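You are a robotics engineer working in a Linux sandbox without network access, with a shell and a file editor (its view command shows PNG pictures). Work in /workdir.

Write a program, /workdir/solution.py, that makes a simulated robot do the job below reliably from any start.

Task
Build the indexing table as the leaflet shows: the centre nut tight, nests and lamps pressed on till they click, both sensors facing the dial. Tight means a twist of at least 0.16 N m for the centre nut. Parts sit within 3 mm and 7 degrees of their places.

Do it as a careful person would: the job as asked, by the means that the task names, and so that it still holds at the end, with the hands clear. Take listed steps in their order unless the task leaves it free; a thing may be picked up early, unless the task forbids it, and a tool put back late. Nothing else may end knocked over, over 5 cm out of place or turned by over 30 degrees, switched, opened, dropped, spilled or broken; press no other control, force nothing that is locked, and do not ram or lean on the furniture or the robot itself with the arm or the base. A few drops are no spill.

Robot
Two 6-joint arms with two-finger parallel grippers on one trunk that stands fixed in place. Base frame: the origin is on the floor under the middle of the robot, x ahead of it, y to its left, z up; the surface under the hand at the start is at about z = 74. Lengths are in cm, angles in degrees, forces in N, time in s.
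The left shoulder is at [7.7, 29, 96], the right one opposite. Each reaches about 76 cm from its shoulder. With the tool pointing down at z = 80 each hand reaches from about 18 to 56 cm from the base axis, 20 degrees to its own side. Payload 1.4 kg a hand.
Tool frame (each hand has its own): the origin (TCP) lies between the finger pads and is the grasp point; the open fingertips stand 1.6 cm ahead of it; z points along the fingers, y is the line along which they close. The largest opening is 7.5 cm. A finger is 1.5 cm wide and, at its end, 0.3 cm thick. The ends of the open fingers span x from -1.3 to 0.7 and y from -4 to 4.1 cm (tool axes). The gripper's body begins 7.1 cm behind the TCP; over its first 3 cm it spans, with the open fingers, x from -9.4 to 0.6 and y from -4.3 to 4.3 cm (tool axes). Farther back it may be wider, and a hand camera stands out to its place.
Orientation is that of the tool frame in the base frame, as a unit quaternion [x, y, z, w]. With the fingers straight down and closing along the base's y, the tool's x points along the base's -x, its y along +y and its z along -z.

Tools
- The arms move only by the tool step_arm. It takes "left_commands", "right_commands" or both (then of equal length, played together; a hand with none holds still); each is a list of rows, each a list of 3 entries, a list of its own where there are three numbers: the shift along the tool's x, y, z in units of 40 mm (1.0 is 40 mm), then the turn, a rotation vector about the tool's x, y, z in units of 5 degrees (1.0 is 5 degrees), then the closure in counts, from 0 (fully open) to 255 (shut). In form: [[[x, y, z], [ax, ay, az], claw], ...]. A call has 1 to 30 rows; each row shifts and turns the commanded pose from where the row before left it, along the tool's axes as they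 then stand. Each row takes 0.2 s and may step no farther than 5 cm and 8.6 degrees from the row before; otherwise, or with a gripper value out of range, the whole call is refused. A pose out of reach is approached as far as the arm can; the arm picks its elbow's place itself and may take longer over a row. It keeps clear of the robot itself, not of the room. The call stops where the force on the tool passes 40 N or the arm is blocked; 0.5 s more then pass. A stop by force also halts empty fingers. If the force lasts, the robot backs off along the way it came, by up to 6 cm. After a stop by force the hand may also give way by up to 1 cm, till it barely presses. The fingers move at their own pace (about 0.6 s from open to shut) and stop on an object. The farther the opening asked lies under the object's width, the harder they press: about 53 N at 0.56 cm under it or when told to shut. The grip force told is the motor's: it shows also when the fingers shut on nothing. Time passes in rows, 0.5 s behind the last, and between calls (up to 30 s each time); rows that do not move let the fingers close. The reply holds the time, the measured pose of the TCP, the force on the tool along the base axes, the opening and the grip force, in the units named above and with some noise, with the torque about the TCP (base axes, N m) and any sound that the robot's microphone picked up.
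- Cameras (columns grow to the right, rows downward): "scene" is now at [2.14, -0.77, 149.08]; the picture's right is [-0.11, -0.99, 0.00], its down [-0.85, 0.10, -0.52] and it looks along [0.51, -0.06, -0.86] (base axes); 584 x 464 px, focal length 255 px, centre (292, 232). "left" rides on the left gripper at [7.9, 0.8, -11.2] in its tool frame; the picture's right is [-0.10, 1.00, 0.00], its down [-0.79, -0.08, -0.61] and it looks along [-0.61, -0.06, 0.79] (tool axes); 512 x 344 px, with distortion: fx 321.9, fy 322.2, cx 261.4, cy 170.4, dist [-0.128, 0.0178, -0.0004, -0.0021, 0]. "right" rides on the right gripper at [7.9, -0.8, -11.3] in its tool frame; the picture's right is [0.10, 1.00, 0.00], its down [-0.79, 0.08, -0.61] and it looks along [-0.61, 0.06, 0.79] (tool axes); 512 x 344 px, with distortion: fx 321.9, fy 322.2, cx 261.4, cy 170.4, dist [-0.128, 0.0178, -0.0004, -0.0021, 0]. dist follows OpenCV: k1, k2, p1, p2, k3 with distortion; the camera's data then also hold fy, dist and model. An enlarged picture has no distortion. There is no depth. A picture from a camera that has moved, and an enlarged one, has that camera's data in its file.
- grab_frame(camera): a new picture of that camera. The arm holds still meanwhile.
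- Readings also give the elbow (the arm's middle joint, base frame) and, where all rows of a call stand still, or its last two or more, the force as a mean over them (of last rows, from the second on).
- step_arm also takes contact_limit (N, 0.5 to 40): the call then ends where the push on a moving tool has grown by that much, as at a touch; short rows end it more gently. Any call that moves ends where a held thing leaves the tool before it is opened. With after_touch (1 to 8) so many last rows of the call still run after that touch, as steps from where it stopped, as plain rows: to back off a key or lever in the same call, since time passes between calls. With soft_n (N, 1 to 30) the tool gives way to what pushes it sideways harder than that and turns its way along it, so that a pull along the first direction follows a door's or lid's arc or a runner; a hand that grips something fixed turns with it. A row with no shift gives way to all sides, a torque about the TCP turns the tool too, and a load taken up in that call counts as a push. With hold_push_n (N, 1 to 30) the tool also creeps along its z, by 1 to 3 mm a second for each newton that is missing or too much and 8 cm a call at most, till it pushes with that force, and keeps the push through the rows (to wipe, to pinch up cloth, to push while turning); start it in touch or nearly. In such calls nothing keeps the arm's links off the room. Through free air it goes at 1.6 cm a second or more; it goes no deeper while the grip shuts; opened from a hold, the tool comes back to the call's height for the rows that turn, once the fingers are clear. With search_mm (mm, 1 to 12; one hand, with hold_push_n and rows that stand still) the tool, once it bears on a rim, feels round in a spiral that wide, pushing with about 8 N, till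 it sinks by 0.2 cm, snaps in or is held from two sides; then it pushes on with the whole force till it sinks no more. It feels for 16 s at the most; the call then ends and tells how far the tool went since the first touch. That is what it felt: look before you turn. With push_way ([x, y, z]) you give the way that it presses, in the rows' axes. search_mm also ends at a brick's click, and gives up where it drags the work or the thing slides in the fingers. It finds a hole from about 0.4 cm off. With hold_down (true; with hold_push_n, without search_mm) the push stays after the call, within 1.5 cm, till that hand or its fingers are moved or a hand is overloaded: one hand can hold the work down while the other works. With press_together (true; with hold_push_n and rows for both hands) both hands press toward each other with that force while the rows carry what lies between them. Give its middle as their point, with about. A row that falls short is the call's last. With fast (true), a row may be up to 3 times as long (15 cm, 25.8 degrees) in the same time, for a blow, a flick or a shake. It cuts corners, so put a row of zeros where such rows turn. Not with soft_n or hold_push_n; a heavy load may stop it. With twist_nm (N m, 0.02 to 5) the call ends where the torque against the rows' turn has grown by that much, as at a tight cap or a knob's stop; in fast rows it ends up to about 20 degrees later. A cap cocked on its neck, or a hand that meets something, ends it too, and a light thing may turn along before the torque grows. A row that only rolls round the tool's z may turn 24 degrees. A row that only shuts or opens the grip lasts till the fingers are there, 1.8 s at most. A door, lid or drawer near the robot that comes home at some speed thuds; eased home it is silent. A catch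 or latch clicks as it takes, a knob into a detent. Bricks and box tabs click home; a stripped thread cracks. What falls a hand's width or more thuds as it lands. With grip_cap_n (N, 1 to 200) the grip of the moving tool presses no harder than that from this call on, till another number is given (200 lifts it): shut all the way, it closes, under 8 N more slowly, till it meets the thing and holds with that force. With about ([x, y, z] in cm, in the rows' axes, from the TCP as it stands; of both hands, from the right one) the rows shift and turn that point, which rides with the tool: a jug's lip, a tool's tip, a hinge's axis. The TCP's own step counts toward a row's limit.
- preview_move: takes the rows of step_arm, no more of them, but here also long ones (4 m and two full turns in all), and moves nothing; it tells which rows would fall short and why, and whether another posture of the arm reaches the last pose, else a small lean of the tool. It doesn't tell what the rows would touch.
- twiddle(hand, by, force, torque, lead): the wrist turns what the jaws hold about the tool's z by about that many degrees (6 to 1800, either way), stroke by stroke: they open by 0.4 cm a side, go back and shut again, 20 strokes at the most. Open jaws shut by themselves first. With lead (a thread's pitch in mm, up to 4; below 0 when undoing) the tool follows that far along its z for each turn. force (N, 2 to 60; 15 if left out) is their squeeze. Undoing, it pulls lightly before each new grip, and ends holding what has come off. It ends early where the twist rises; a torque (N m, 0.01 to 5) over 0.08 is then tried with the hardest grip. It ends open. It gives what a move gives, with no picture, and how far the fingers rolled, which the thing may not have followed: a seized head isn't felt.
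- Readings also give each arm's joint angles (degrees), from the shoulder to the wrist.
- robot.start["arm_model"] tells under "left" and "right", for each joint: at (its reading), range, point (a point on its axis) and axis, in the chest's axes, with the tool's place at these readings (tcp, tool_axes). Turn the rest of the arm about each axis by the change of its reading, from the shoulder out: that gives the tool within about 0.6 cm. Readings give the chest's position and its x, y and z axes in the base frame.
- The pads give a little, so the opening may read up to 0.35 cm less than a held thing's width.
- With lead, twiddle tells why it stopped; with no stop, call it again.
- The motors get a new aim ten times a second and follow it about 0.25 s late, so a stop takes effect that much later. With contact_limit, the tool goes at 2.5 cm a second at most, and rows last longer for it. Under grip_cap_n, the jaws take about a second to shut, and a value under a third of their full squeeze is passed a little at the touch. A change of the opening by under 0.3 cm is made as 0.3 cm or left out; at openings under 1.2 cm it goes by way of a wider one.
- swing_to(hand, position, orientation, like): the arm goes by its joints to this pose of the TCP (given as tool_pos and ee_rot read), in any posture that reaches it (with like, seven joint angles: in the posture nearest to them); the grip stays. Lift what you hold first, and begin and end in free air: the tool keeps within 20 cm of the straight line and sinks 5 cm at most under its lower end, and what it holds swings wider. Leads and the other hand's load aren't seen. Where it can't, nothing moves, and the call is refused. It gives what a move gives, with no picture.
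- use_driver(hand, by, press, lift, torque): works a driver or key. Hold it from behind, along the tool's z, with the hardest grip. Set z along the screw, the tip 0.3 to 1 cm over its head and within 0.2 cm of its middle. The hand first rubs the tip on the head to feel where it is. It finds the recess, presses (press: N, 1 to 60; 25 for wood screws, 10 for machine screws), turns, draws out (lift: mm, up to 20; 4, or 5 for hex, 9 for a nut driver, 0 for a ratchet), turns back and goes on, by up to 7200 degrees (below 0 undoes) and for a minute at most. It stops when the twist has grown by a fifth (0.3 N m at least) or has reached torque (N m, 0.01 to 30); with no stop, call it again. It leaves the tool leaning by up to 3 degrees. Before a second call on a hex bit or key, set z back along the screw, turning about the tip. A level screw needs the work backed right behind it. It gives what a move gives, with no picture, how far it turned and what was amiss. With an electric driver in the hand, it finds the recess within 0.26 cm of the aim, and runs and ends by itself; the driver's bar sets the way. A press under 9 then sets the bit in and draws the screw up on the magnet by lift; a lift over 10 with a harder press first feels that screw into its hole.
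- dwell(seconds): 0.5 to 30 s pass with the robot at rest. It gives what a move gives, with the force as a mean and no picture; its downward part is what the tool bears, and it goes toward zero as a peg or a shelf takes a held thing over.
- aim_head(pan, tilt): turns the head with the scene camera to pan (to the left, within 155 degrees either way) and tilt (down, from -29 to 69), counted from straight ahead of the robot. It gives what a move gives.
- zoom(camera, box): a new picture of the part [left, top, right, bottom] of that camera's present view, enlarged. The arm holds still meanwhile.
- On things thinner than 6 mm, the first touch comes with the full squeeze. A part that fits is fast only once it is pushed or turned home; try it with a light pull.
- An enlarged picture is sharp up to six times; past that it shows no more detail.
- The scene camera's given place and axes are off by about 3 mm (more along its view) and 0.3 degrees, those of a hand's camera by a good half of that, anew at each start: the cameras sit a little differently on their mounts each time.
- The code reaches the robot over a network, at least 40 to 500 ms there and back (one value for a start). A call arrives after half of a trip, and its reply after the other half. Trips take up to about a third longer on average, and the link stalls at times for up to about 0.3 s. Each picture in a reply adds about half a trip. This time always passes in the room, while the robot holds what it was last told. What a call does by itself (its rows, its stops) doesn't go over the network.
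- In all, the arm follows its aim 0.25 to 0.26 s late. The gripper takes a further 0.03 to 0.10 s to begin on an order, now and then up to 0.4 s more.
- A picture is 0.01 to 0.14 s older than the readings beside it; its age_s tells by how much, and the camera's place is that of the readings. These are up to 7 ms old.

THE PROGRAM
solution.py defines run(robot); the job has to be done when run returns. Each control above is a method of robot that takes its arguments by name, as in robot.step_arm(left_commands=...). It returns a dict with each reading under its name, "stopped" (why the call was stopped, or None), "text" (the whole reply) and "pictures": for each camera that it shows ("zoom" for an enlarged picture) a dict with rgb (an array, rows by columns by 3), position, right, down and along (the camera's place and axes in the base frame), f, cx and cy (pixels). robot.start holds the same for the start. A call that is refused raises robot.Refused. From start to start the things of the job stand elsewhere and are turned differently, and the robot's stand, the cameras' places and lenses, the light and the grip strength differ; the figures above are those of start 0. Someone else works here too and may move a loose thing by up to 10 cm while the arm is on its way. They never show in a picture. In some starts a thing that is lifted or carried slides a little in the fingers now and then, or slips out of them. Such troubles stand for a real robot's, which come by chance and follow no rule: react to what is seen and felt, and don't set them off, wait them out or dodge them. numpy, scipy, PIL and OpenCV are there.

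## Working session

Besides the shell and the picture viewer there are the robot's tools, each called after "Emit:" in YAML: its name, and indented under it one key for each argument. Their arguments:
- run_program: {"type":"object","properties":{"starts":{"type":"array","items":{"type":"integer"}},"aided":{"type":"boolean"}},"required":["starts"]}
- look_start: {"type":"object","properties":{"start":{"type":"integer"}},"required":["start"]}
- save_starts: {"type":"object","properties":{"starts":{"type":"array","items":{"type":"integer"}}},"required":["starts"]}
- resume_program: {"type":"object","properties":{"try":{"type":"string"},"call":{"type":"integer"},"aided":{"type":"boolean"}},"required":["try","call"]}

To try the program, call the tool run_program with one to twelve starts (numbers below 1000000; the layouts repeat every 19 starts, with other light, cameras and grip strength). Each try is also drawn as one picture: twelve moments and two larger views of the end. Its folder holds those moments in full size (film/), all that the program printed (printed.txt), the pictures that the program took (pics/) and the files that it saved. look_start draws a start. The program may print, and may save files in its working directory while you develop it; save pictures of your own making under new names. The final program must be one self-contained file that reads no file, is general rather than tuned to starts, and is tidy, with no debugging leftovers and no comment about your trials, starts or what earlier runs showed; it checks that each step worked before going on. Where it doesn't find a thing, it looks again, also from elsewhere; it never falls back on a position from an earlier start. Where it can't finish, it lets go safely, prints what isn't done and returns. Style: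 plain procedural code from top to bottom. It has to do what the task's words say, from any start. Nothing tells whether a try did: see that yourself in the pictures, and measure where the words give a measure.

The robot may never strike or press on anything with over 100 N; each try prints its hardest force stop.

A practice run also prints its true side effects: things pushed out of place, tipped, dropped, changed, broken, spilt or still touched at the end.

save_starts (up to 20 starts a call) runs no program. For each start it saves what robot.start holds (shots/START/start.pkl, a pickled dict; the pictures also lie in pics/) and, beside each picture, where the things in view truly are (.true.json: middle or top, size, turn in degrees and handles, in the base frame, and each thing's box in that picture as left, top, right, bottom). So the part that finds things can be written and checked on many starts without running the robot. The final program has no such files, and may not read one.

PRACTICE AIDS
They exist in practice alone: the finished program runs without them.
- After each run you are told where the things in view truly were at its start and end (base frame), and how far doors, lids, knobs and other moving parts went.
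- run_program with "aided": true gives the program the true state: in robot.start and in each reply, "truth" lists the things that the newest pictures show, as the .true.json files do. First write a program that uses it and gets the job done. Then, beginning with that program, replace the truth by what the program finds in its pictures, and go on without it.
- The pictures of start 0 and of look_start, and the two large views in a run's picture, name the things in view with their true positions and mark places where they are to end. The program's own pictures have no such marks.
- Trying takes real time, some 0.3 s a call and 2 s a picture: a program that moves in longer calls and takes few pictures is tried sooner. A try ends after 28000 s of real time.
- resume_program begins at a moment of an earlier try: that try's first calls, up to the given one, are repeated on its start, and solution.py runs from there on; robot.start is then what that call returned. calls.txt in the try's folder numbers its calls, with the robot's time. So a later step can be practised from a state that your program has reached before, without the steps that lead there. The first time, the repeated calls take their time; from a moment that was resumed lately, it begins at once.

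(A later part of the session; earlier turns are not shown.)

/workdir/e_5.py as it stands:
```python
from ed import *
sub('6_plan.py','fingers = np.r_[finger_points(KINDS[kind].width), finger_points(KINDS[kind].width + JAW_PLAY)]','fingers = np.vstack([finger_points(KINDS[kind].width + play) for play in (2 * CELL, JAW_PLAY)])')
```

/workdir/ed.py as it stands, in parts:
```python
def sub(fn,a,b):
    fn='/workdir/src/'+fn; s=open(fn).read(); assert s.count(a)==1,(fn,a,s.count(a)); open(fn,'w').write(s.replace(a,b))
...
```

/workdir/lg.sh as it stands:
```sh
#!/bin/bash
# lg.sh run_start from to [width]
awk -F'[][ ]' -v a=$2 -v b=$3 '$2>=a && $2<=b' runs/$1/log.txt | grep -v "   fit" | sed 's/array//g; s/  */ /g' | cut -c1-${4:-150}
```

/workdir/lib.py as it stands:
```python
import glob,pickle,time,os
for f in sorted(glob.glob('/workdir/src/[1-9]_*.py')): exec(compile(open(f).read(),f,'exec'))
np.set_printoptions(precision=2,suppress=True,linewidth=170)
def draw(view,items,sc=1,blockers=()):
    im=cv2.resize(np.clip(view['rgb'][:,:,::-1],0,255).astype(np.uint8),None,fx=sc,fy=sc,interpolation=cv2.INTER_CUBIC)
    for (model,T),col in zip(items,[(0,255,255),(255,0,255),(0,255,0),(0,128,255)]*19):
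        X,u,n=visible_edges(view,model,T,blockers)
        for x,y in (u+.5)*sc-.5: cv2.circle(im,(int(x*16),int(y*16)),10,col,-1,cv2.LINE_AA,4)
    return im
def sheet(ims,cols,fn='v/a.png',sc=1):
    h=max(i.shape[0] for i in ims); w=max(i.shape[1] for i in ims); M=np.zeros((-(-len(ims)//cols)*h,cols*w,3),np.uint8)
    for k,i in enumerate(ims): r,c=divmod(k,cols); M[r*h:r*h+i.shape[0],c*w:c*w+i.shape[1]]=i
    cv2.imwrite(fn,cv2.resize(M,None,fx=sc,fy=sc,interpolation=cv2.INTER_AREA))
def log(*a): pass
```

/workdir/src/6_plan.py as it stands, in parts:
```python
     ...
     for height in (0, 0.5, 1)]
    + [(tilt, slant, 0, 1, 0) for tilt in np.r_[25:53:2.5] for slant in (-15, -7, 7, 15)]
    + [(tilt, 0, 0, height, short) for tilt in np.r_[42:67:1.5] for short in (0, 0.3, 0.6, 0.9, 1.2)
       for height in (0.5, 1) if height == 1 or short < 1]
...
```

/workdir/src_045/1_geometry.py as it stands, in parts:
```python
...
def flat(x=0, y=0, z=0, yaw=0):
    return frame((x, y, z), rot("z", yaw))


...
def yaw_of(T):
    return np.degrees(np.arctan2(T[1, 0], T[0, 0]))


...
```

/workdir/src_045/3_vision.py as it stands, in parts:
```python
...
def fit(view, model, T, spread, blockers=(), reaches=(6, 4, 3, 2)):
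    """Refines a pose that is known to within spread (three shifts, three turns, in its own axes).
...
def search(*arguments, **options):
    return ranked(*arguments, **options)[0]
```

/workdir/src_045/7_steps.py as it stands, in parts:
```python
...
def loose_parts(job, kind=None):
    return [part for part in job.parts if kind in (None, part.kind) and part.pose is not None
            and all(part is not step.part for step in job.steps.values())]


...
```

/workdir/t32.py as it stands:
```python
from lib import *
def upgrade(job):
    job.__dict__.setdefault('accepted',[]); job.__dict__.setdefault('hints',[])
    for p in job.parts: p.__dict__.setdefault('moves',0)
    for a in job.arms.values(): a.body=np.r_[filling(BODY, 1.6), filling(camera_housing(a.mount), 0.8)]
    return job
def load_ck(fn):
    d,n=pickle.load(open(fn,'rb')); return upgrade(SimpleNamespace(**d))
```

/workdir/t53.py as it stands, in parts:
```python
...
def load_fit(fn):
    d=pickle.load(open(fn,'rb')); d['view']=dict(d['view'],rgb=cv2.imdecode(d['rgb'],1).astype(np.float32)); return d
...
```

```bash
cd /workdir; for s in 9 28 4 12; do echo == $s; grep -hE "CARRY|gap [0-9]|hold|MOVED|AFTER|TROUBLE|NO PLAN|grip miss" runs/046_start$s/log.txt | grep -v step_arm | sed 's/array//g; s/  */ /g' | cut -c1-135 | awk '/CARRY/{print substr($0,1,25) substr($0,index($0,"tilt"),45); next} /grip miss/{next} {print}' | head -60; done
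```

```text
== 9
[51 65] CARRY nut -> (([3tilt 35.0 short 0.0 slant -15.0 cost 5.488 fr
[71 88] gap 2.86
[74 95] hold 0.562 89 [0.14 0.02 0.14 0. 7.51 0. ] 0.686 SLID
[79 104] MOVED nut [38.33 54.18 74. ] False
[80 104] AFTER [ 0.67 0.39 -0.08 0.04 0.07 -0. ]
[80 104] CARRY nest -> ((tilt 35.0 short 0.0 slant -15.0 cost 5.408 fr
[97 126] gap 3.67
[100 134] hold 0.586 58 [ 0.01 0.02 0. -0.01 0.07 -0. ] 0.686 
[104 140] MOVED nest [ 30.91 -60.84 74. ] False
[105 140] AFTER [ 0.07 0.03 0.36 0.16 -0.16 0. ]
[105 140] CARRY red workptilt 35.0 short 0.0 slant 15.0 cost 5.409 fro
[119 159] gap 2.89
[122 163] hold 0.467 92 [-0. -0.04 -0.16 -0.1 0.95 0. ] 0.805 SLID
[127 172] MOVED red workpiece [ 44.88 -41.87 74. ] False
[128 172] AFTER [ 0.05 0.02 -0.27 -0.17 -0.05 0. ]
[128 172] CARRY sensor ->tilt 45.0 short 0.0 slant 15.0 cost 7.428 fro
[133 179] MOVED sensor [68.59 0.35 74. ] False
[134 179] AFTER [ 0.03 0.02 -0.27 0.1 -0.02 0.05]
[134 179] CARRY red lamp tilt 35.0 short 0.0 slant 15.0 cost 5.408 fro
[150 200] gap 3.33
[153 203] hold 0.639 83 [ 0. -0.02 0.01 -0. -0.04 -0. ] 0.739 
[158 211] MOVED red lamp [ 46.12 -30.02 74. ] False
[159 211] AFTER [ 0.22 -0.09 -0.26 -0.03 -0.07 -0. ]
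[159 211] CARRY short bustilt 35.0 short 0.0 slant -15.0 cost 5.409 fr
[174 229] gap 2.65
[177 233] hold 0.641 78 [ 0.01 0. 0.02 0. -0.02 0. ] 0.741 
[182 241] MOVED short bush [ 36.75 -55.98 74. ] False
[183 241] AFTER [ 0.07 -0.27 0.1 -0.11 0.06 -0. ]
[183 241] CARRY nut -> ((tilt 35.0 short 0.0 slant -15.0 cost 5.409 fr
[200 261] gap 2.82
[203 264] hold 0.61 77 [ 0.27 0. 0.1 0.05 10.23 0. ] 0.878 SLID
[208 273] MOVED nut [38.81 54.16 74. ] False
[209 273] AFTER [-0.02 0.04 -0.11 0.06 0.04 -0. ]
[209 273] CARRY sensor ->tilt 47.5 short 0.0 slant 15.0 cost 8.333 fro
[215 286] MOVED sensor [69.28 0.61 74. ] False
[216 286] AFTER [-0.01 0.01 -0.12 0.05 0.02 -0.01]
[216 286] CARRY post -> (tilt 35.0 short 0.0 slant 15.0 cost 5.407 fro
[230 310] gap 2.69
[233 312] hold 0.56 141 [ 0.24 0.03 0.29 0.1 -0.59 -0. ] 0.806 SLID
[238 321] MOVED post [44.8 39.21 74. ] False
[239 321] AFTER [ 0.14 -0.04 -0.09 0.13 0.11 -0.87]
== 28
[51 67] CARRY nut -> (([3tilt 37.5 short 0.0 slant -15.0 cost 5.516 fr
[67 87] gap 0.0
[67 87] TROUBLE nut the jaws missed it 
[82 96] CARRY nest -> (([tilt 35.0 short 0.0 slant -15.0 cost 5.409 fr
[108 131] gap 3.62
[111 137] hold 0.429 56 [ 0.36 0.06 0.42 0.06 3.27 -0. ] 0.649 SLID
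[116 146] MOVED nest [ 31.99 -59.87 74. ] False
[117 146] AFTER [ 0.11 0.01 0.04 -0.19 0.05 0. ]
[117 146] CARRY red workptilt 35.0 short 0.0 slant 15.0 cost 5.408 fro
[133 163] gap 2.83
[136 167] hold 0.376 93 [ 0.17 -0.03 0.06 -0.01 -0.04 -0. ] 0.5 SLID
[141 176] MOVED red workpiece [ 45.78 -40.74 74. ] False
[142 176] AFTER [ 0.09 -0.09 -0.29 -0.13 -0.03 0. ]
[142 176] CARRY sensor ->tilt 45.0 short 0.0 slant 15.0 cost 7.478 fro
[145 183] TROUBLE sensor the arm met something 
[160 192] CARRY red lamp tilt 35.0 short 0.0 slant 15.0 cost 5.406 fro
[180 221] gap 3.4
[183 224] hold 0.519 77 [ 0.21 -0.11 -0.12 -0. -1.62 -0. ] 0.623 SLID
[188 233] MOVED red lamp [ 45.78 -29.12 74. ] False
[189 233] AFTER [ 0.11 -0.14 -0.29 0. -0.05 -0. ]
[189 233] CARRY short bustilt 35.0 short 0.0 slant -15.0 cost 5.408 fr
[205 253] gap 2.7
[208 256] hold 0.568 74 [ 0. -0.01 -0. 0.01 0.02 -0. ] 0.668 
[213 265] MOVED short bush [ 41.02 -56.92 74. ] False
[214 265] AFTER [-0.17 -0.01 0.05 -0.11 0.05 -0. ]
[214 265] CARRY nut -> ((tilt 37.5 short 0.0 slant -15.0 cost 5.937 fr
[238 297] gap 2.83
[241 304] hold 0.544 79 [ 0.36 0.02 0.22 -0.06 3.54 -0. ] 0.888 SLID
[246 313] MOVED nut [38.26 54.1 74. ] False
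[247 313] AFTER [ 0.03 -0. 0.02 0.06 0.05 -0. ]
[247 313] CARRY sensor ->tilt 45.0 short 0.0 slant 15.0 cost 7.473 fro
[253 327] MOVED sensor [69.56 0.62 74. ] False
[254 327] AFTER [ 0. -0. -0.18 0.11 -0.03 -0.04]
[254 327] CARRY post -> (tilt 35.0 short 0.0 slant 15.0 cost 5.398 fro
[277 361] gap 2.73
[280 364] hold 0.483 147 [ 0. -0.02 0.01 0.02 0.08 -0. ] 0.583 
[285 373] MOVED post [44.75 39.14 74. ] False
[286 373] AFTER [ 0.1 -0.25 -0.05 0.2 0.12 -0.58]
== 4
[51 76] CARRY nut -> (([ tilt 37.5 short 0.0 slant 15.0 cost 5.497 fro
[70 103] gap 2.91
[73 110] hold 0.357 84 [ 0.05 0.03 0.16 -0.01 -0.92 0. ] 0.549 SLID
[78 120] MOVED nut [ 36.95 -54.82 74. ] False
[79 120] AFTER [ 0.39 -0.29 -0.19 -0.03 0.05 0. ]
[79 120] CARRY nest -> ((tilt 40.0 short 0.0 slant 15.0 cost 5.985 fro
[96 149] gap 3.82
[99 156] hold 0.475 59 [-0. -0.01 -0. -0.01 -0.01 0. ] 0.575 
[104 166] MOVED nest [37.87 53.77 74. ] False
[105 166] AFTER [ 0.13 -0.16 -0.06 0.21 0.04 0. ]
[105 166] CARRY red workptilt 35.0 short 0.0 slant 15.0 cost 5.409 fro
[124 196] gap 2.98
[127 200] hold 0.26 96 [ 0.35 -0.04 -0.2 -0. 0.87 -0. ] 0.393 SLID
[132 210] MOVED red workpiece [ 45.76 -25.85 74. ] False
[133 210] AFTER [-0.14 -0.5 -0.37 -0.09 -0.06 0. ]
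[133 210] CARRY sensor ->tilt 37.5 short 0.0 slant -15.0 cost 5.491 fr
[151 239] gap 2.61
[154 242] hold 0.564 110 [ 0. 0.01 0.01 -0. -0.05 -0. ] 0.664 
[159 252] MOVED sensor [43.53 45.01 74. ] False
[160 252] AFTER [ 0.3 0.2 -0.13 -0.01 0.1 0.15]
[160 252] CARRY red lamp tilt 35.0 short 0.0 slant 15.0 cost 5.408 fro
[180 283] gap 3.41
[183 286] hold 0.42 81 [-0. -0. 0. -0. 0. -0.] 0.52 
[188 296] MOVED red lamp [ 46.11 -33.92 74. ] False
[189 296] AFTER [ 0.39 -0.11 -0.36 -0.02 -0.07 -0. ]
[189 296] CARRY short bustilt 35.0 short 0.0 slant -15.0 cost 5.809 fr
[224 344] gap 2.7
[227 350] hold 0.614 83 [ 0. -0. 0.01 0.01 -0. -0. ] 0.714 
[232 360] MOVED short bush [46.79 37.09 74. ] False
[233 360] AFTER [ 0.16 -0.28 -0.21 0.04 0.01 0. ]
[233 360] CARRY nut -> ((tilt 35.0 short 0.0 slant -15.0 cost 5.409 fr
[248 383] gap 2.93
[251 386] hold 0.41 83 [-0.01 -0.01 -0.01 0. -0.01 -0. ] 0.51 
[256 397] MOVED nut [ 37.05 -54.85 74. ] False
[257 397] AFTER [ 0.01 0.34 -0.19 -0.03 0.05 -0. ]
[257 397] CARRY sensor ->tilt 35.0 short 0.0 slant -15.0 cost 5.409 fr
[275 424] gap 2.62
[278 427] hold 0.554 112 [-0. 0.02 -0.01 -0. 0.01 -0. ] 0.654 
[283 437] MOVED sensor [43.41 46.03 74. ] False
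[284 437] AFTER [ 0.17 0.12 -0.1 0.12 0.11 89.86]
[284 437] CARRY post -> (tilt 35.0 short 0.0 slant -15.0 cost 5.407 fr
[296 456] gap 2.85
[299 459] hold 0.45 149 [-0.01 -0.02 -0.01 0. -0.03 -0. ] 0.55 
[303 466] MOVED post [41.16 30.97 74. ] False
[304 466] AFTER [ 0.97 0.5 -0.14 0.03 0.04 -0.57]
== 12
[47 66] CARRY nut -> (([3tilt 35.0 short 0.0 slant 15.0 cost 5.409 fro
[60 82] gap 2.84
[63 88] hold 0.45 80 [ 0.01 0. 0.01 -0. 0. 0. ] 0.55 
[68 98] MOVED nut [37.95 53.99 74. ] False
[69 98] AFTER [ 0.03 -0.26 0.17 0.07 0.03 -0. ]
[69 98] CARRY nest -> (([tilt 40.0 short 0.0 slant -15.0 cost 5.636 fr
[92 126] gap 3.71
[95 135] hold 0.386 57 [-0.01 -0. 0. 0. -0.01 0. ] 0.486 
[99 141] MOVED nest [31.88 59.86 74. ] False
[100 141] AFTER [-0.08 0.34 0.33 0.2 0.04 -0. ]
[100 141] CARRY red workptilt 35.0 short 0.0 slant 15.0 cost 5.408 fro
[114 162] gap 2.74
[117 166] hold 0.264 91 [ 0.35 0.01 0.16 -0.1 -1.62 0.01] 0.873 SLID
[122 175] MOVED red workpiece [ 37.87 -53.94 74. ] False
[123 175] AFTER [-0.08 -0.02 -0.08 -0.19 0.01 0. ]
[123 175] CARRY sensor ->tilt 40.0 short 0.0 slant -15.0 cost 7.193 fr
[145 208] gap 2.48
[148 214] hold 0.376 109 [-0. 0. -0. 0. 0.04 -0. ] 0.476 
[152 221] MOVED sensor [35.51 45.26 74. ] False
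[153 221] AFTER [ 0.39 0.48 0.25 0.08 -0.08 2.29]
[153 221] CARRY red lamp tilt 35.0 short 0.0 slant 15.0 cost 5.408 fro
[173 249] gap 3.35
[176 257] hold 0.53 83 [ 0.01 -0.01 0.02 -0.01 0.05 0. ] 0.63 
[181 266] MOVED red lamp [ 32.04 -59.9 74. ] False
[182 266] AFTER [ 0.24 -0.28 0.04 -0.09 -0.07 -0. ]
[182 266] CARRY short bustilt 35.0 short 0.0 slant -15.0 cost 5.409 fr
[202 290] gap 2.66
[205 293] hold 0.573 75 [ 0. -0.02 -0. 0.01 0.03 -0. ] 0.673 
[210 302] MOVED short bush [ 45.95 -32.14 74. ] False
[211 302] AFTER [-0.09 -0.08 -0.13 -0.12 -0.01 -0. ]
[211 302] CARRY nut -> ((tilt 35.0 short 0.0 slant -15.0 cost 5.409 fr
[229 326] gap 0.0
[229 326] TROUBLE nut the jaws missed it 
[242 333] CARRY sensor ->tilt 35.0 short 0.0 slant 15.0 cost 6.407 fro
[246 344] MOVED sensor [46.57 50.01 74. ] False
[247 344] AFTER [-0. 0. 0.03 -0.22 0.12 -0.05]
[247 344] CARRY post -> (tilt 35.0 short 0.0 slant 15.0 cost 5.406 fro
[262 364] gap 2.74
[265 367] hold 0.362 149 [ 0.2 -0.03 0.08 0. 0.22 -0. ] 0.505 SLID
[270 376] MOVED post [43.05 34.07 74. ] False
[271 376] AFTER [-0.08 -0.28 0.08 0.09 0.04 -1.29]
```

```bash
cd /workdir; ./lg.sh 046_start28 142 146 250; ./lg.sh 046_start28 247 254 200;  ./lg.sh 046_start9 128 134 200; ./lg.sh 046_start12 242 247 200; sed -n 143,147p runs/046_start28/calls.txt; ./lg.sh 046_start4 283 285 200
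```

```text
[142 176] look red workpiece 1.908 [ 0.09 -0.09 -0.29 -0.13 -0.03 0. ]
[142 176] alike 2.468 [2.47 2.06]
[142 176] AFTER [ 0.09 -0.09 -0.29 -0.13 -0.03 0. ]
[142 176] CARRY sensor -> (([ 42., -27.]), 0) right tilt 45.0 short 0.0 slant 15.0 cost 7.478 from [68.81 0.38 74. ] lean 0
[144 182] step_arm r 15 F [-3.6, -1.4, -0.7] gap 4.62 0.1 stopped in row 15 (right hand): the arm was blocked; the commanded pose is now the measured one 
[145 183] TROUBLE sensor the arm met something 
[247 313] look nut 1.835 [ 0.03 -0. 0.02 0.06 0.05 -0. ]
[247 313] alike 1.843 [1.84 1.27]
[247 313] AFTER [ 0.03 -0. 0.02 0.06 0.05 -0. ]
[247 313] CARRY sensor -> (([ 33., -50.]), 0) right tilt 45.0 short 0.0 slant 15.0 cost 7.473 from [68.82 0.38 74. ] lean 0
[253 327] look sensor 1.654 [-0.65 -0.44 -0.17 0.04 -0. -0.99]
[253 327] alike 2.011 [2.01 2.01 1.47]
[253 327] REPLAN [-0.65 -0.44 0. 0.01 -0.01 -0.99]
[253 327] MOVED sensor [69.56 0.62 74. ] False
[254 327] look sensor 1.693 [ 0. -0. -0.18 0.11 -0.03 -0.04]
[254 327] alike 2.007 [2.01 2.01 1.56]
[254 327] AFTER [ 0. -0. -0.18 0.11 -0.03 -0.04]
[254 327] CARRY post -> (([45., 39.]), 0) left tilt 35.0 short 0.0 slant 15.0 cost 5.398 from [43.8 43.44 74. ] lean 0
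[128 172] look red workpiece 1.987 [ 0.05 0.02 -0.27 -0.17 -0.05 0. ]
[128 172] alike 2.523 [2.52 2.08]
[128 172] AFTER [ 0.05 0.02 -0.27 -0.17 -0.05 0. ]
[128 172] CARRY sensor -> (([ 48., -34.]), 0) right tilt 45.0 short 0.0 slant 15.0 cost 7.428 from [67.84 0.19 74. ] lean 0
[133 179] look sensor 1.732 [-0.68 -0.36 -0.23 -0.01 -0.02 -0.85]
[133 179] alike 2.004 [2. 2. 1.68]
[133 179] REPLAN [-0.68 -0.36 -0. 0. -0. -0.85]
[133 179] MOVED sensor [68.59 0.35 74. ] False
[134 179] look sensor 1.735 [ 0.03 0.02 -0.27 0.1 -0.02 0.05]
[134 179] alike 2.084 [2.08 2.08 1.75]
[134 179] AFTER [ 0.03 0.02 -0.27 0.1 -0.02 0.05]
[134 179] CARRY red lamp -> (([ 46., -30.]), 0) right tilt 35.0 short 0.0 slant 15.0 cost 5.408 from [ 50.45 -25.56 74. ] lean 0
[242 333] missing ['nut', 'nest', 'red lamp']
[242 333] SURVEY [('nut', ([41.3 , 53.03, 74. ]), False), ('nest', ([33.15, 59.7 , 74. ]), False), ('red lamp', ([ 33.06, -59.81, 74. ]), False)]
[242 333] CARRY sensor -> (([50., 50.]), 0) left tilt 35.0 short 0.0 slant 15.0 cost 6.407 from [47.7 49.54 74. ] lean 0
[246 344] look sensor 1.716 [-0.03 -1.23 0.03 -0.22 0.12 0.77]
[246 344] alike 2.086 [2.09 2.09 1.79]
[246 344] REPLAN [-0.03 -1.23 0. -0.01 -0. 0.76]
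[246 344] MOVED sensor [46.57 50.01 74. ] False
[247 344] look sensor 1.711 [-0. 0. 0.03 -0.22 0.12 -0.05]
[247 344] alike 2.059 [2.06 2.06 1.81]
[247 344] AFTER [-0. 0. 0.03 -0.22 0.12 -0.05]
[247 344] CARRY post -> (([43., 34.]), 0) left tilt 35.0 short 0.0 slant 15.0 cost 5.406 from [42.48 39.16 74. ] lean 0
143 177.9 s step_arm
144 182.1 s step_arm
145 183.0 s swing_to
146 184.3 s step_arm
147 185.2 s step_arm
[283 437] MOVED sensor [43.41 46.03 74. ] False
[284 437] look sensor 1.648 [ 0.17 0.12 -0.1 0.01 0.14 -0.14]
[284 437] alike 1.672 [1.84 1.75 1.67]
[284 437] AFTER [ 0.17 0.12 -0.1 0.12 0.11 89.86]
[284 437] CARRY post -> (([41., 31.]), 0) left tilt 35.0 short 0.0 slant -15.0 cost 5.407 from [40.28 32.63 74. ] lean 0
```

```bash
cd /workdir; python3 - <<'E'
from ed import *
sub('6_plan.py',"    + [(tilt, slant, 0, 1, 0) for tilt in np.r_[25:53:2.5] for slant in (-15, -7, 7, 15)]\n","    + [(tilt, slant, 0, height, 0) for tilt in np.r_[25:53:2.5] for slant in (-15, -7, 7, 15) for height in (0.5, 1)]\n")
E
./lg.sh 044_start241 112 262 130 | grep -v "  sink [0-9]" | head -90
```

```text
[112 188] hold 0.971 68 [ 0. -0.04 0. -0.01 -0.08 0. ] 1.071 
[115 194] hover 0 [ 0.02 0.06 4.02 -0.12 -0.02 -0.06]
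[116 196] sink 2.7 [ 0. 0.1 2.47 -0.08 -0.05 -0.03]
[117 199] sink 1.474 [-0.02 0.11 1.1 -0.14 -0.09 0. ]
[118 201] sink 0.098 [ 0.01 0.08 -0.14 -0.03 0.02 0. ]
[119 204] sink -0.2 [ 0.03 0.07 -0.18 0.09 0.1 0.01]
[119 204] HOME short bush 0 [ 0.03 0.07 -0.18 0.09 0.1 0.01]
[124 208] SEATED short bush [-0.02 -0.03 -0.02 0.35 -0.25 -0. ] 0.977 43
[124 208] checkpoint crank call 124
[124 208] CARRY crank -> (([ 36., -40.]), 0) right tilt 50.0 short 0.0 cost 5.243 from [ 72.37 -17.9 74. ] lean 0
[129 217] look crank 1.614 [ 0.07 -0.61 -0.43 -0.4 -0.06 43.27]
[129 217] REPLAN [ 0.07 -0.61 0. -0.01 -0. 43.27]
[129 217] CARRY crank -> (([ 36., -40.]), 0) right tilt 50.0 short 0.0 cost 5.013 from [ 72.08 -18.44 74. ] lean 0
[134 225] look crank 1.692 [-0.01 -0.08 -0.47 -0.48 0.14 -3.19]
[136 227] look crank 1.798 [ 0.02 0.04 -0.5 -0.77 0.04 -2.4 ]
[148 242] look crank 1.724 [ 0.04 0.02 -0.45 -0.87 0.08 9.24]
[148 242] grip miss [ 0.1 0.03 -0.05]
[149 244] gap 2.51
[149 244] turn cost 17.243
[153 251] hold 0.871 194 [-0.01 -0.02 -0. 0.1 0.14 0.87] 0.971 
[154 254] sink 0.0 [-0.12 0.16 0.27 0.23 0.58 0.03]
[155 257] sink -0.728 [-0.15 0.16 0.19 -0.09 0.67 0.01]
[158 261] CARRY crank -> crank right tilt 25.0 short 0.0 cost 0.663 from [ 36.16 -39.85 74. ] lean 0
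[163 270] look crank 1.266 [ 0.24 -0.06 0.04 0.04 -0.36 1.78]
[165 272] look crank 1.223 [ 0.01 0.04 -0.02 0.04 -0.77 9.88]
[172 281] look crank 1.208 [ 0.04 0.19 -0.01 -0.02 -0.98 12.25]
[172 281] grip miss [-0.11 -0. -0.09]
[173 283] gap 2.45
[173 283] turn cost 0.388
[179 296] hold 0.496 234 [ 0.02 -0.04 0. -0.05 0.13 -1.05] 0.596 
[182 303] hover 0 [-0.05 -0.19 2.26 -0.19 -0.2 0.19]
[183 306] sink 1.5 [-0.02 -0.14 2.18 0.06 0.03 0.24]
[185 310] hover 1 [ 0.15 -0.17 2.4 -0.38 -0.09 0.1 ]
[186 313] sink 1.5 [-0. 0.05 2.04 0.17 0.15 0.04]
[188 318] hover 2 [ 0.02 -0.09 2.39 -0.28 -0.14 0.17]
[189 320] sink 1.5 [-0.04 0.02 2.04 0.17 0.15 0.11]
[192 325] hold 0.489 235 [-0.02 0.04 -0.02 -0.03 0.24 0.82] 0.589 
[195 332] hover 3 [ 0.15 -0.11 2.37 -0.2 -0.02 1.6 ]
[196 335] sink 1.5 [-0.1 0.01 1.98 0.19 0.35 0.06]
[198 340] hover 4 [ 0.07 0.05 2.73 0.01 -0.04 -1.53]
[199 342] sink 1.5 [ 0.16 -0.08 1.99 -0.01 -0.06 -0.04]
[201 347] hover 5 [-0.13 -0.31 2.38 -0.23 -0.24 -0.06]
[202 350] sink 1.5 [-0.12 -0.14 2.05 0.14 0.11 0.08]
[205 355] hold 0.458 236 [ 0.01 0. 0. -0.03 0.13 -0.37] 0.558 
[208 361] hover 6 [-0.27 -0.06 2.87 0.02 0.15 3.09]
[209 364] sink 1.5 [-0.05 -0.07 2.06 0.13 0.24 0.09]
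[211 369] hover 7 [ 0.24 -0.35 2.52 -0.19 -0.19 -3.08]
[212 371] sink 1.5 [ 0.05 -0.07 2.08 0.04 0.03 -0.05]
[214 376] hover 8 [ 0.26 -0.14 2.23 -0.42 -0.39 0.21]
[215 379] sink 1.5 [-0.05 -0.18 1.99 -0.21 -0.01 0.2 ]
[218 384] hold 0.47 234 [ 0.01 0. 0.01 -0.01 -0.08 -0.63] 0.57 
[221 391] hover 9 [ 0.06 -0.12 2.49 -0.13 -0.14 0.02]
[222 393] sink 1.5 [ 0.05 -0.05 1.96 0.03 -0.15 -0.03]
[224 398] hover 10 [ 0.3 -0.1 2.66 -0.07 0.01 -4.91]
[225 400] sink 1.5 [ 0.02 -0.12 2.07 -0.03 0.09 0.1 ]
[227 406] hover 11 [-0.11 0.16 2.94 -0.05 0.17 5.18]
[228 408] sink 1.5 [ 0.03 -0.32 1.96 -0.48 -0.17 0.18]
[231 413] hold 0.479 234 [ 0.02 -0. 0. -0.02 -0.04 0.85] 0.579 
[234 420] hover 12 [-0.32 -0.05 2.75 -0.05 -0.12 0.15]
[235 422] sink 1.5 [-0.08 0.01 2.26 0.38 0.31 0.13]
[237 427] hover 13 [ 0.14 -0.46 2.38 -0.27 -0.31 0.1 ]
[238 430] sink 1.5 [-0.05 0.03 2.23 0.21 0.14 0.1 ]
[238 430] TROUBLE crank it doesn't go on 
[242 436] pull 1.68
[242 436] turn cost 1.706
[245 443] hold 0.511 235 [-0.01 0.01 -0.01 -0.02 -0.07 0.41] 0.611 
[246 447] sink 0.0 [ 0.07 -0.2 -0.03 -0.34 -0.01 -0.06]
[247 450] sink -1.0 [ 0.21 -0.24 -0.11 -0.45 -0.29 -0.05]
[262 461] missing []
[262 461] SURVEY []
[262 461] CARRY crank -> crank right tilt 35.0 short 0.0 cost 1.21 from [ 51.5 -42.64 74. ] lean 0
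```

```bash
cd /workdir; cat pf.py; python3 pf.py runs/044_start241 4 0.7 129 134 136 148 153 163 172 179; grep -n "def crank_model" -A12 src/2_shapes.py
```

```text
# pf.py run_dir cols scale calls... : last fit overlay of each call -> v/a.png
import cv2,re,sys
from lib import sheet
d=sys.argv[1]; ims=[]; LL=open(d+'/log.txt').readlines()
for c in sys.argv[4:]:
    L=[l for l in LL if re.match(r'\[%s .* fit '%c,l)]
    if L: ims.append(cv2.imread(d+'/f/%03d.jpg'%int(L[-1].split()[3])))
sheet(ims,int(sys.argv[2]),sc=float(sys.argv[3]))
85:def crank_model():
86-    bite, rim = cut_angle(5.07, 3.78), cut_angle(3.78, 5.07)
87-    disc = np.r_[arc((0, 0), 3.78, rim, 360 - rim, 48)[:-1], arc((7, 0), 5.07, 180 + bite, 180 - bite, 14)[:-1]]
88-    return [cylinder(7.56, 0, 0.6, "red", lines="f"), cylinder(1.58, 0, 0.6, "red", flat(4.95, 0)),
89-            prism(rectangle(2, 1.58), 0, 0.6, "red", flat(3.95, 0), ""),
90-            prism(disc, 0.6, 1.38, "red", lines="t", convex=False), cylinder(0.72, 0.6, 1.42, None, flat(4.95, 0)),
91-            cylinder(2.56, 1.38, 2.8, "red"), block(0.88, 2.8, 2.8, None, lines="t")]
92-
93-
94-def star_model():
95-    bite = cut_angle(3.87, 4.95)
96-    slot = np.array([[4.93, -0.43], [1.72, -0.43], [1.72, 0.43], [4.93, 0.43]]) @ rot("z", 45)[:2, :2].T
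97-    quarter = np.r_[arc((7, 0), 3.87, 180 + bite, 180 - bite, 14), slot]
```

View /workdir/v/a.png

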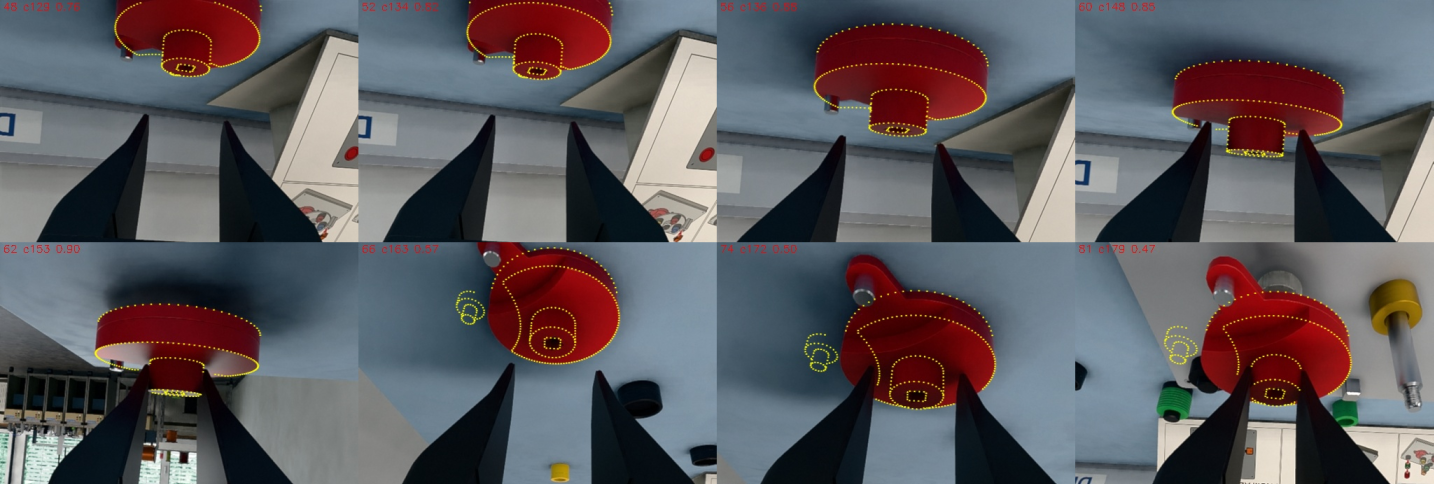

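```bash
cd /workdir; grep -E "^\[(129|134|136|148|163) " runs/044_start241/log.txt | sed 's/  */ /g' | cut -c1-120; cat t53.py | head -20; sed -n '/^def search/,/^def fit(/p' src/3_vision.py; sed -n '/^def ranked/,/^def search/p' src/3_vision.py
```

```text
[129 217] fit 45 crank share 0.17 n 251 [ 0.08 0.04 -0.06 -0.01 0.02 -1.81]
[129 217] fit 46 crank share 0.75 n 184 [-0.04 -0.02 0.03 -0.21 0.05 0.52]
[129 217] fit 47 crank share 0.76 n 185 [-0. -0. 0. -0.17 0.03 0.75]
[129 217] fit 48 crank share 0.76 n 185 [-0. -0. 0. -0.17 0.03 0.75]
[129 217] look crank 1.614 [ 0.07 -0.61 -0.43 -0.4 -0.06 43.27]
[129 217] REPLAN [ 0.07 -0.61 0. -0.01 -0. 43.27]
[129 217] CARRY crank -> (array([ 36., -40.]), 0) right tilt 50.0 short 0.0 cost 5.013 from [ 72.08 -18.44 74. ] lean 0
[134 225] fit 49 crank share 0.81 n 200 [ 0.01 -0.08 -0.47 -0.31 0.08 -0. ]
[134 225] fit 50 crank share 0.81 n 200 [ 0.03 -0.06 0.01 -0.29 0.08 -3.09]
[134 225] fit 51 crank share 0.85 n 200 [-0.01 -0.01 0.01 -0.21 0.05 -2.12]
[134 225] fit 52 crank share 0.82 n 206 [-0.04 0.02 -0. -0.2 0.05 -0.11]
[134 225] look crank 1.692 [-0.01 -0.08 -0.47 -0.48 0.14 -3.19]
[136 227] fit 53 crank share 0.85 n 220 [ 0.02 0.04 -0.04 -0.19 -0.04 -0.79]
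[136 227] fit 54 crank share 0.76 n 265 [-0.06 -0.03 0.06 -0.16 -0.1 2.01]
[136 227] fit 55 crank share 0.78 n 265 [-0. -0. 0. -0.1 -0.07 0.02]
[136 227] fit 56 crank share 0.88 n 225 [ 0.07 -0.01 -0.05 -0.12 -0.05 1.59]
[136 227] look crank 1.798 [ 0.02 0.04 -0.5 -0.77 0.04 -2.4 ]
[148 242] fit 57 crank share 0.85 n 210 [ 0.01 -0.02 0.05 -0.08 0.04 -0.71]
[148 242] fit 58 crank share 0.85 n 210 [ 0.01 -0.02 0.05 -0.08 0.04 -0.71]
[148 242] fit 59 crank share 0.82 n 211 [-0.01 -0. 0. -0.05 0.05 -1.66]
[148 242] fit 60 crank share 0.85 n 210 [ 0.02 -0.02 0.02 -0.02 0.08 0.35]
[148 242] look crank 1.724 [ 0.04 0.02 -0.45 -0.87 0.08 9.24]
[148 242] grip miss [ 0.1 0.03 -0.05]
[163 270] fit 63 crank share 0.57 n 296 [ 0.23 -0.04 0.02 0.03 -0.2 1.23]
[163 270] fit 64 crank share 0.58 n 295 [ 0.01 -0.07 0.02 0.03 -0.2 1.08]
[163 270] fit 65 crank share 0.57 n 295 [ 0.01 -0.01 0.01 0.01 -0.17 0.7 ]
[163 270] fit 66 crank share 0.57 n 295 [ 0.01 -0.01 0.01 0.01 -0.17 0.7 ]
[163 270] look crank 1.266 [ 0.24 -0.06 0.04 0.04 -0.36 1.78]
from lib import *
import sys
def load_fit(fn):
    d=pickle.load(open(fn,'rb')); d['view']=dict(d['view'],rgb=cv2.imdecode(d['rgb'],1).astype(np.float32)); return d
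if __name__=='__main__':
  ims=[]
  for fn in sys.argv[1:]:
    d=load_fit(fn); v,m,P,b=d['view'],d['model'],d['T'],d['blockers']
    for lean in range(-8,21,4):
        T,s0=search(v,m,[raised(P,-drop)@frame(R=rot('y',lean)) for drop in (-.4,0,.4,.8)],0.4,b,12,level=False)
        f=fit(v,m,T,(0.5,0.1,0.5,0.3,0.5,0.1),b,(8,6,4,3)); s=search(v,m,[f['pose']],0.08,b,14)[1]
        print(lean,round(s0,2),step_to(P,f['pose']),round(f['share'],2),f['count'],round(s,2))
        if lean in(0,4,8,16): ims.append(draw(v,[(m,f['pose'])],blockers=b))
  sheet(ims,4,sc=.75)
def search(*arguments, **options):
    return ranked(*arguments, **options)[0]

def ranked(view, model, guesses, radius, blockers=(), pixels_per_cm=8, level=True):
    """The guessed poses, each slid by up to radius (level or across the view), with their scores; the best first."""
    middle, size = extent(model)
    crop = cropped(view, guesses[0][:3, 3], norm(middle) + size + radius, pixels_per_cm)
    crop["telling"], results = telling(crop, model, guesses[0], blockers), []
    for T in guesses:
        score, shift = match(crop, model, T, int(radius * pixels_per_cm), blockers)
        point = apply(T, middle)
        slide = view["pose"][:3, :2] @ shift * apply(inv(view["pose"]), point)[2] / crop["f"]
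        if level:
            slide = on_plane(crop, project(crop, point) + shift, point[2]) - point
        results.append((frame(slide) @ T, score))
    return sorted(results, key=lambda result: -result[1])


def search(*arguments, **options):
```

```bash
cd /workdir; cat > t75.py <<'E'
from t53 import *
from t32 import load_ck
job=load_ck('runs/044_start241/ck_crank.pkl'); print('survey yaw',yaw_of(loose_parts(job,'crank')[0].pose))
ims=[]
for n in (45,53,63):
    d=load_fit('runs/044_start241/f/%03d.pkl'%n); v,m,P,b=d['view'],d['model'],d['T'],d['blockers']; print(n,yaw_of(P))
    res=[]
    for yaw in range(-180,180,12):
        T,s=search(v,m,[P@flat(yaw=yaw)],1.8,b,8,level=False)
        f=fit(v,m,T,(0.6,0.6,0.5,0.3,0.3,5),b,(12,8,5,3)); s2=search(v,m,[f['pose']],0.08,b,14)[1]
        res.append((s2+f['share'],f['pose']))
        print('  %4d search %.2f  yaw %.0f share %.2f n %d fine %.2f'%(yaw_of(T),s,yaw_of(f['pose']),f['share'],f['count'],s2)) if s>0.6 or s2+f['share']>1.5 else None
    res.sort(key=lambda r:-r[0]); ims+=[draw(v,[(m,r[1])],blockers=b) for r in res[:2]]
sheet(ims,3,sc=.9)
E
python3 t75.py
```

```text
survey yaw -35.674790969627075
45 -35.674790969627075
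   156 search 0.62  yaw 155 share 0.67 n 195 fine 0.76
   168 search 0.64  yaw 168 share 0.66 n 184 fine 0.80
  -179 search 0.65  yaw -180 share 0.66 n 188 fine 0.80
  -167 search 0.66  yaw -168 share 0.65 n 190 fine 0.80
  -155 search 0.67  yaw -156 share 0.68 n 191 fine 0.81
  -143 search 0.68  yaw -143 share 0.66 n 191 fine 0.81
  -131 search 0.67  yaw -131 share 0.69 n 188 fine 0.81
  -119 search 0.65  yaw -120 share 0.72 n 184 fine 0.80
  -107 search 0.63  yaw -109 share 0.68 n 190 fine 0.77
   -59 search 0.60  yaw -55 share 0.63 n 236 fine 0.76
   -47 search 0.64  yaw -48 share 0.72 n 229 fine 0.80
   -35 search 0.69  yaw -36 share 0.77 n 229 fine 0.89
   -23 search 0.65  yaw -25 share 0.69 n 229 fine 0.84
   -11 search 0.65  yaw -9 share 0.67 n 223 fine 0.83
     0 search 0.67  yaw 0 share 0.75 n 205 fine 0.84
    12 search 0.65  yaw 11 share 0.76 n 184 fine 0.84
    24 search 0.62  yaw 23 share 0.76 n 184 fine 0.79
53 4.398096673075981
  -175 search 0.73  yaw -177 share 0.61 n 275 fine 0.75
  -163 search 0.72  yaw -163 share 0.62 n 271 fine 0.76
  -151 search 0.72  yaw -152 share 0.61 n 268 fine 0.76
  -139 search 0.72  yaw -139 share 0.62 n 267 fine 0.75
  -127 search 0.72  yaw -125 share 0.67 n 276 fine 0.75
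  -115 search 0.72  yaw -116 share 0.64 n 276 fine 0.75
  -103 search 0.71  yaw -102 share 0.64 n 278 fine 0.75
   -91 search 0.73  yaw -93 share 0.64 n 278 fine 0.75
   -79 search 0.74  yaw -78 share 0.68 n 281 fine 0.78
   -67 search 0.75  yaw -69 share 0.67 n 281 fine 0.77
   -55 search 0.80  yaw -54 share 0.70 n 273 fine 0.83
   -43 search 0.83  yaw -43 share 0.75 n 273 fine 0.87
   -31 search 0.84  yaw -32 share 0.78 n 272 fine 0.89
   -19 search 0.86  yaw -20 share 0.77 n 273 fine 0.90
    -7 search 0.85  yaw -9 share 0.77 n 253 fine 0.89
     4 search 0.86  yaw 4 share 0.84 n 220 fine 0.92
    16 search 0.84  yaw 16 share 0.82 n 222 fine 0.89
    28 search 0.82  yaw 29 share 0.78 n 239 fine 0.86
    40 search 0.79  yaw 37 share 0.76 n 265 fine 0.83
    52 search 0.78  yaw 52 share 0.68 n 272 fine 0.80
    64 search 0.75  yaw 64 share 0.64 n 271 fine 0.78
    76 search 0.72  yaw 75 share 0.63 n 271 fine 0.74
    88 search 0.71  yaw 88 share 0.65 n 280 fine 0.73
   100 search 0.71  yaw 98 share 0.64 n 279 fine 0.72
   112 search 0.70  yaw 112 share 0.62 n 279 fine 0.72
   124 search 0.70  yaw 123 share 0.63 n 279 fine 0.73
   136 search 0.71  yaw 136 share 0.61 n 277 fine 0.72
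   148 search 0.71  yaw 151 share 0.62 n 276 fine 0.75
   160 search 0.71  yaw 160 share 0.62 n 274 fine 0.75
   172 search 0.72  yaw 172 share 0.63 n 275 fine 0.74
63 -89.99047856558919
    90 search 0.70  yaw 89 share 0.53 n 296 fine 0.68
   102 search 0.71  yaw 102 share 0.54 n 295 fine 0.68
   114 search 0.71  yaw 114 share 0.52 n 295 fine 0.68
   126 search 0.71  yaw 126 share 0.56 n 291 fine 0.70
   138 search 0.73  yaw 139 share 0.55 n 287 fine 0.71
   150 search 0.76  yaw 150 share 0.59 n 272 fine 0.76
   162 search 0.78  yaw 163 share 0.63 n 255 fine 0.77
   174 search 0.80  yaw 175 share 0.64 n 239 fine 0.81
  -173 search 0.82  yaw -174 share 0.70 n 237 fine 0.83
  -161 search 0.85  yaw -164 share 0.72 n 239 fine 0.85
  -149 search 0.87  yaw -149 share 0.73 n 253 fine 0.87
  -137 search 0.91  yaw -141 share 0.85 n 265 fine 0.95
  -125 search 0.78  yaw -126 share 0.65 n 287 fine 0.75
  -113 search 0.77  yaw -117 share 0.60 n 294 fine 0.74
  -101 search 0.72  yaw -102 share 0.59 n 296 fine 0.69
   -89 search 0.72  yaw -89 share 0.57 n 295 fine 0.69
   -77 search 0.70  yaw -78 share 0.58 n 294 fine 0.68
   -65 search 0.70  yaw -66 share 0.54 n 295 fine 0.70
   -53 search 0.72  yaw -53 share 0.58 n 287 fine 0.70
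   -41 search 0.71  yaw -42 share 0.58 n 285 fine 0.70
   -29 search 0.72  yaw -30 share 0.57 n 275 fine 0.70
   -17 search 0.71  yaw -19 share 0.54 n 279 fine 0.69
    -5 search 0.72  yaw -5 share 0.58 n 280 fine 0.69
     6 search 0.71  yaw 6 share 0.58 n 279 fine 0.69
    18 search 0.73  yaw 18 share 0.59 n 277 fine 0.70
    30 search 0.72  yaw 30 share 0.61 n 281 fine 0.70
    42 search 0.72  yaw 42 share 0.61 n 282 fine 0.69
    54 search 0.71  yaw 53 share 0.57 n 286 fine 0.69
    66 search 0.70  yaw 66 share 0.57 n 292 fine 0.68
    78 search 0.70  yaw 77 share 0.53 n 292 fine 0.68
```

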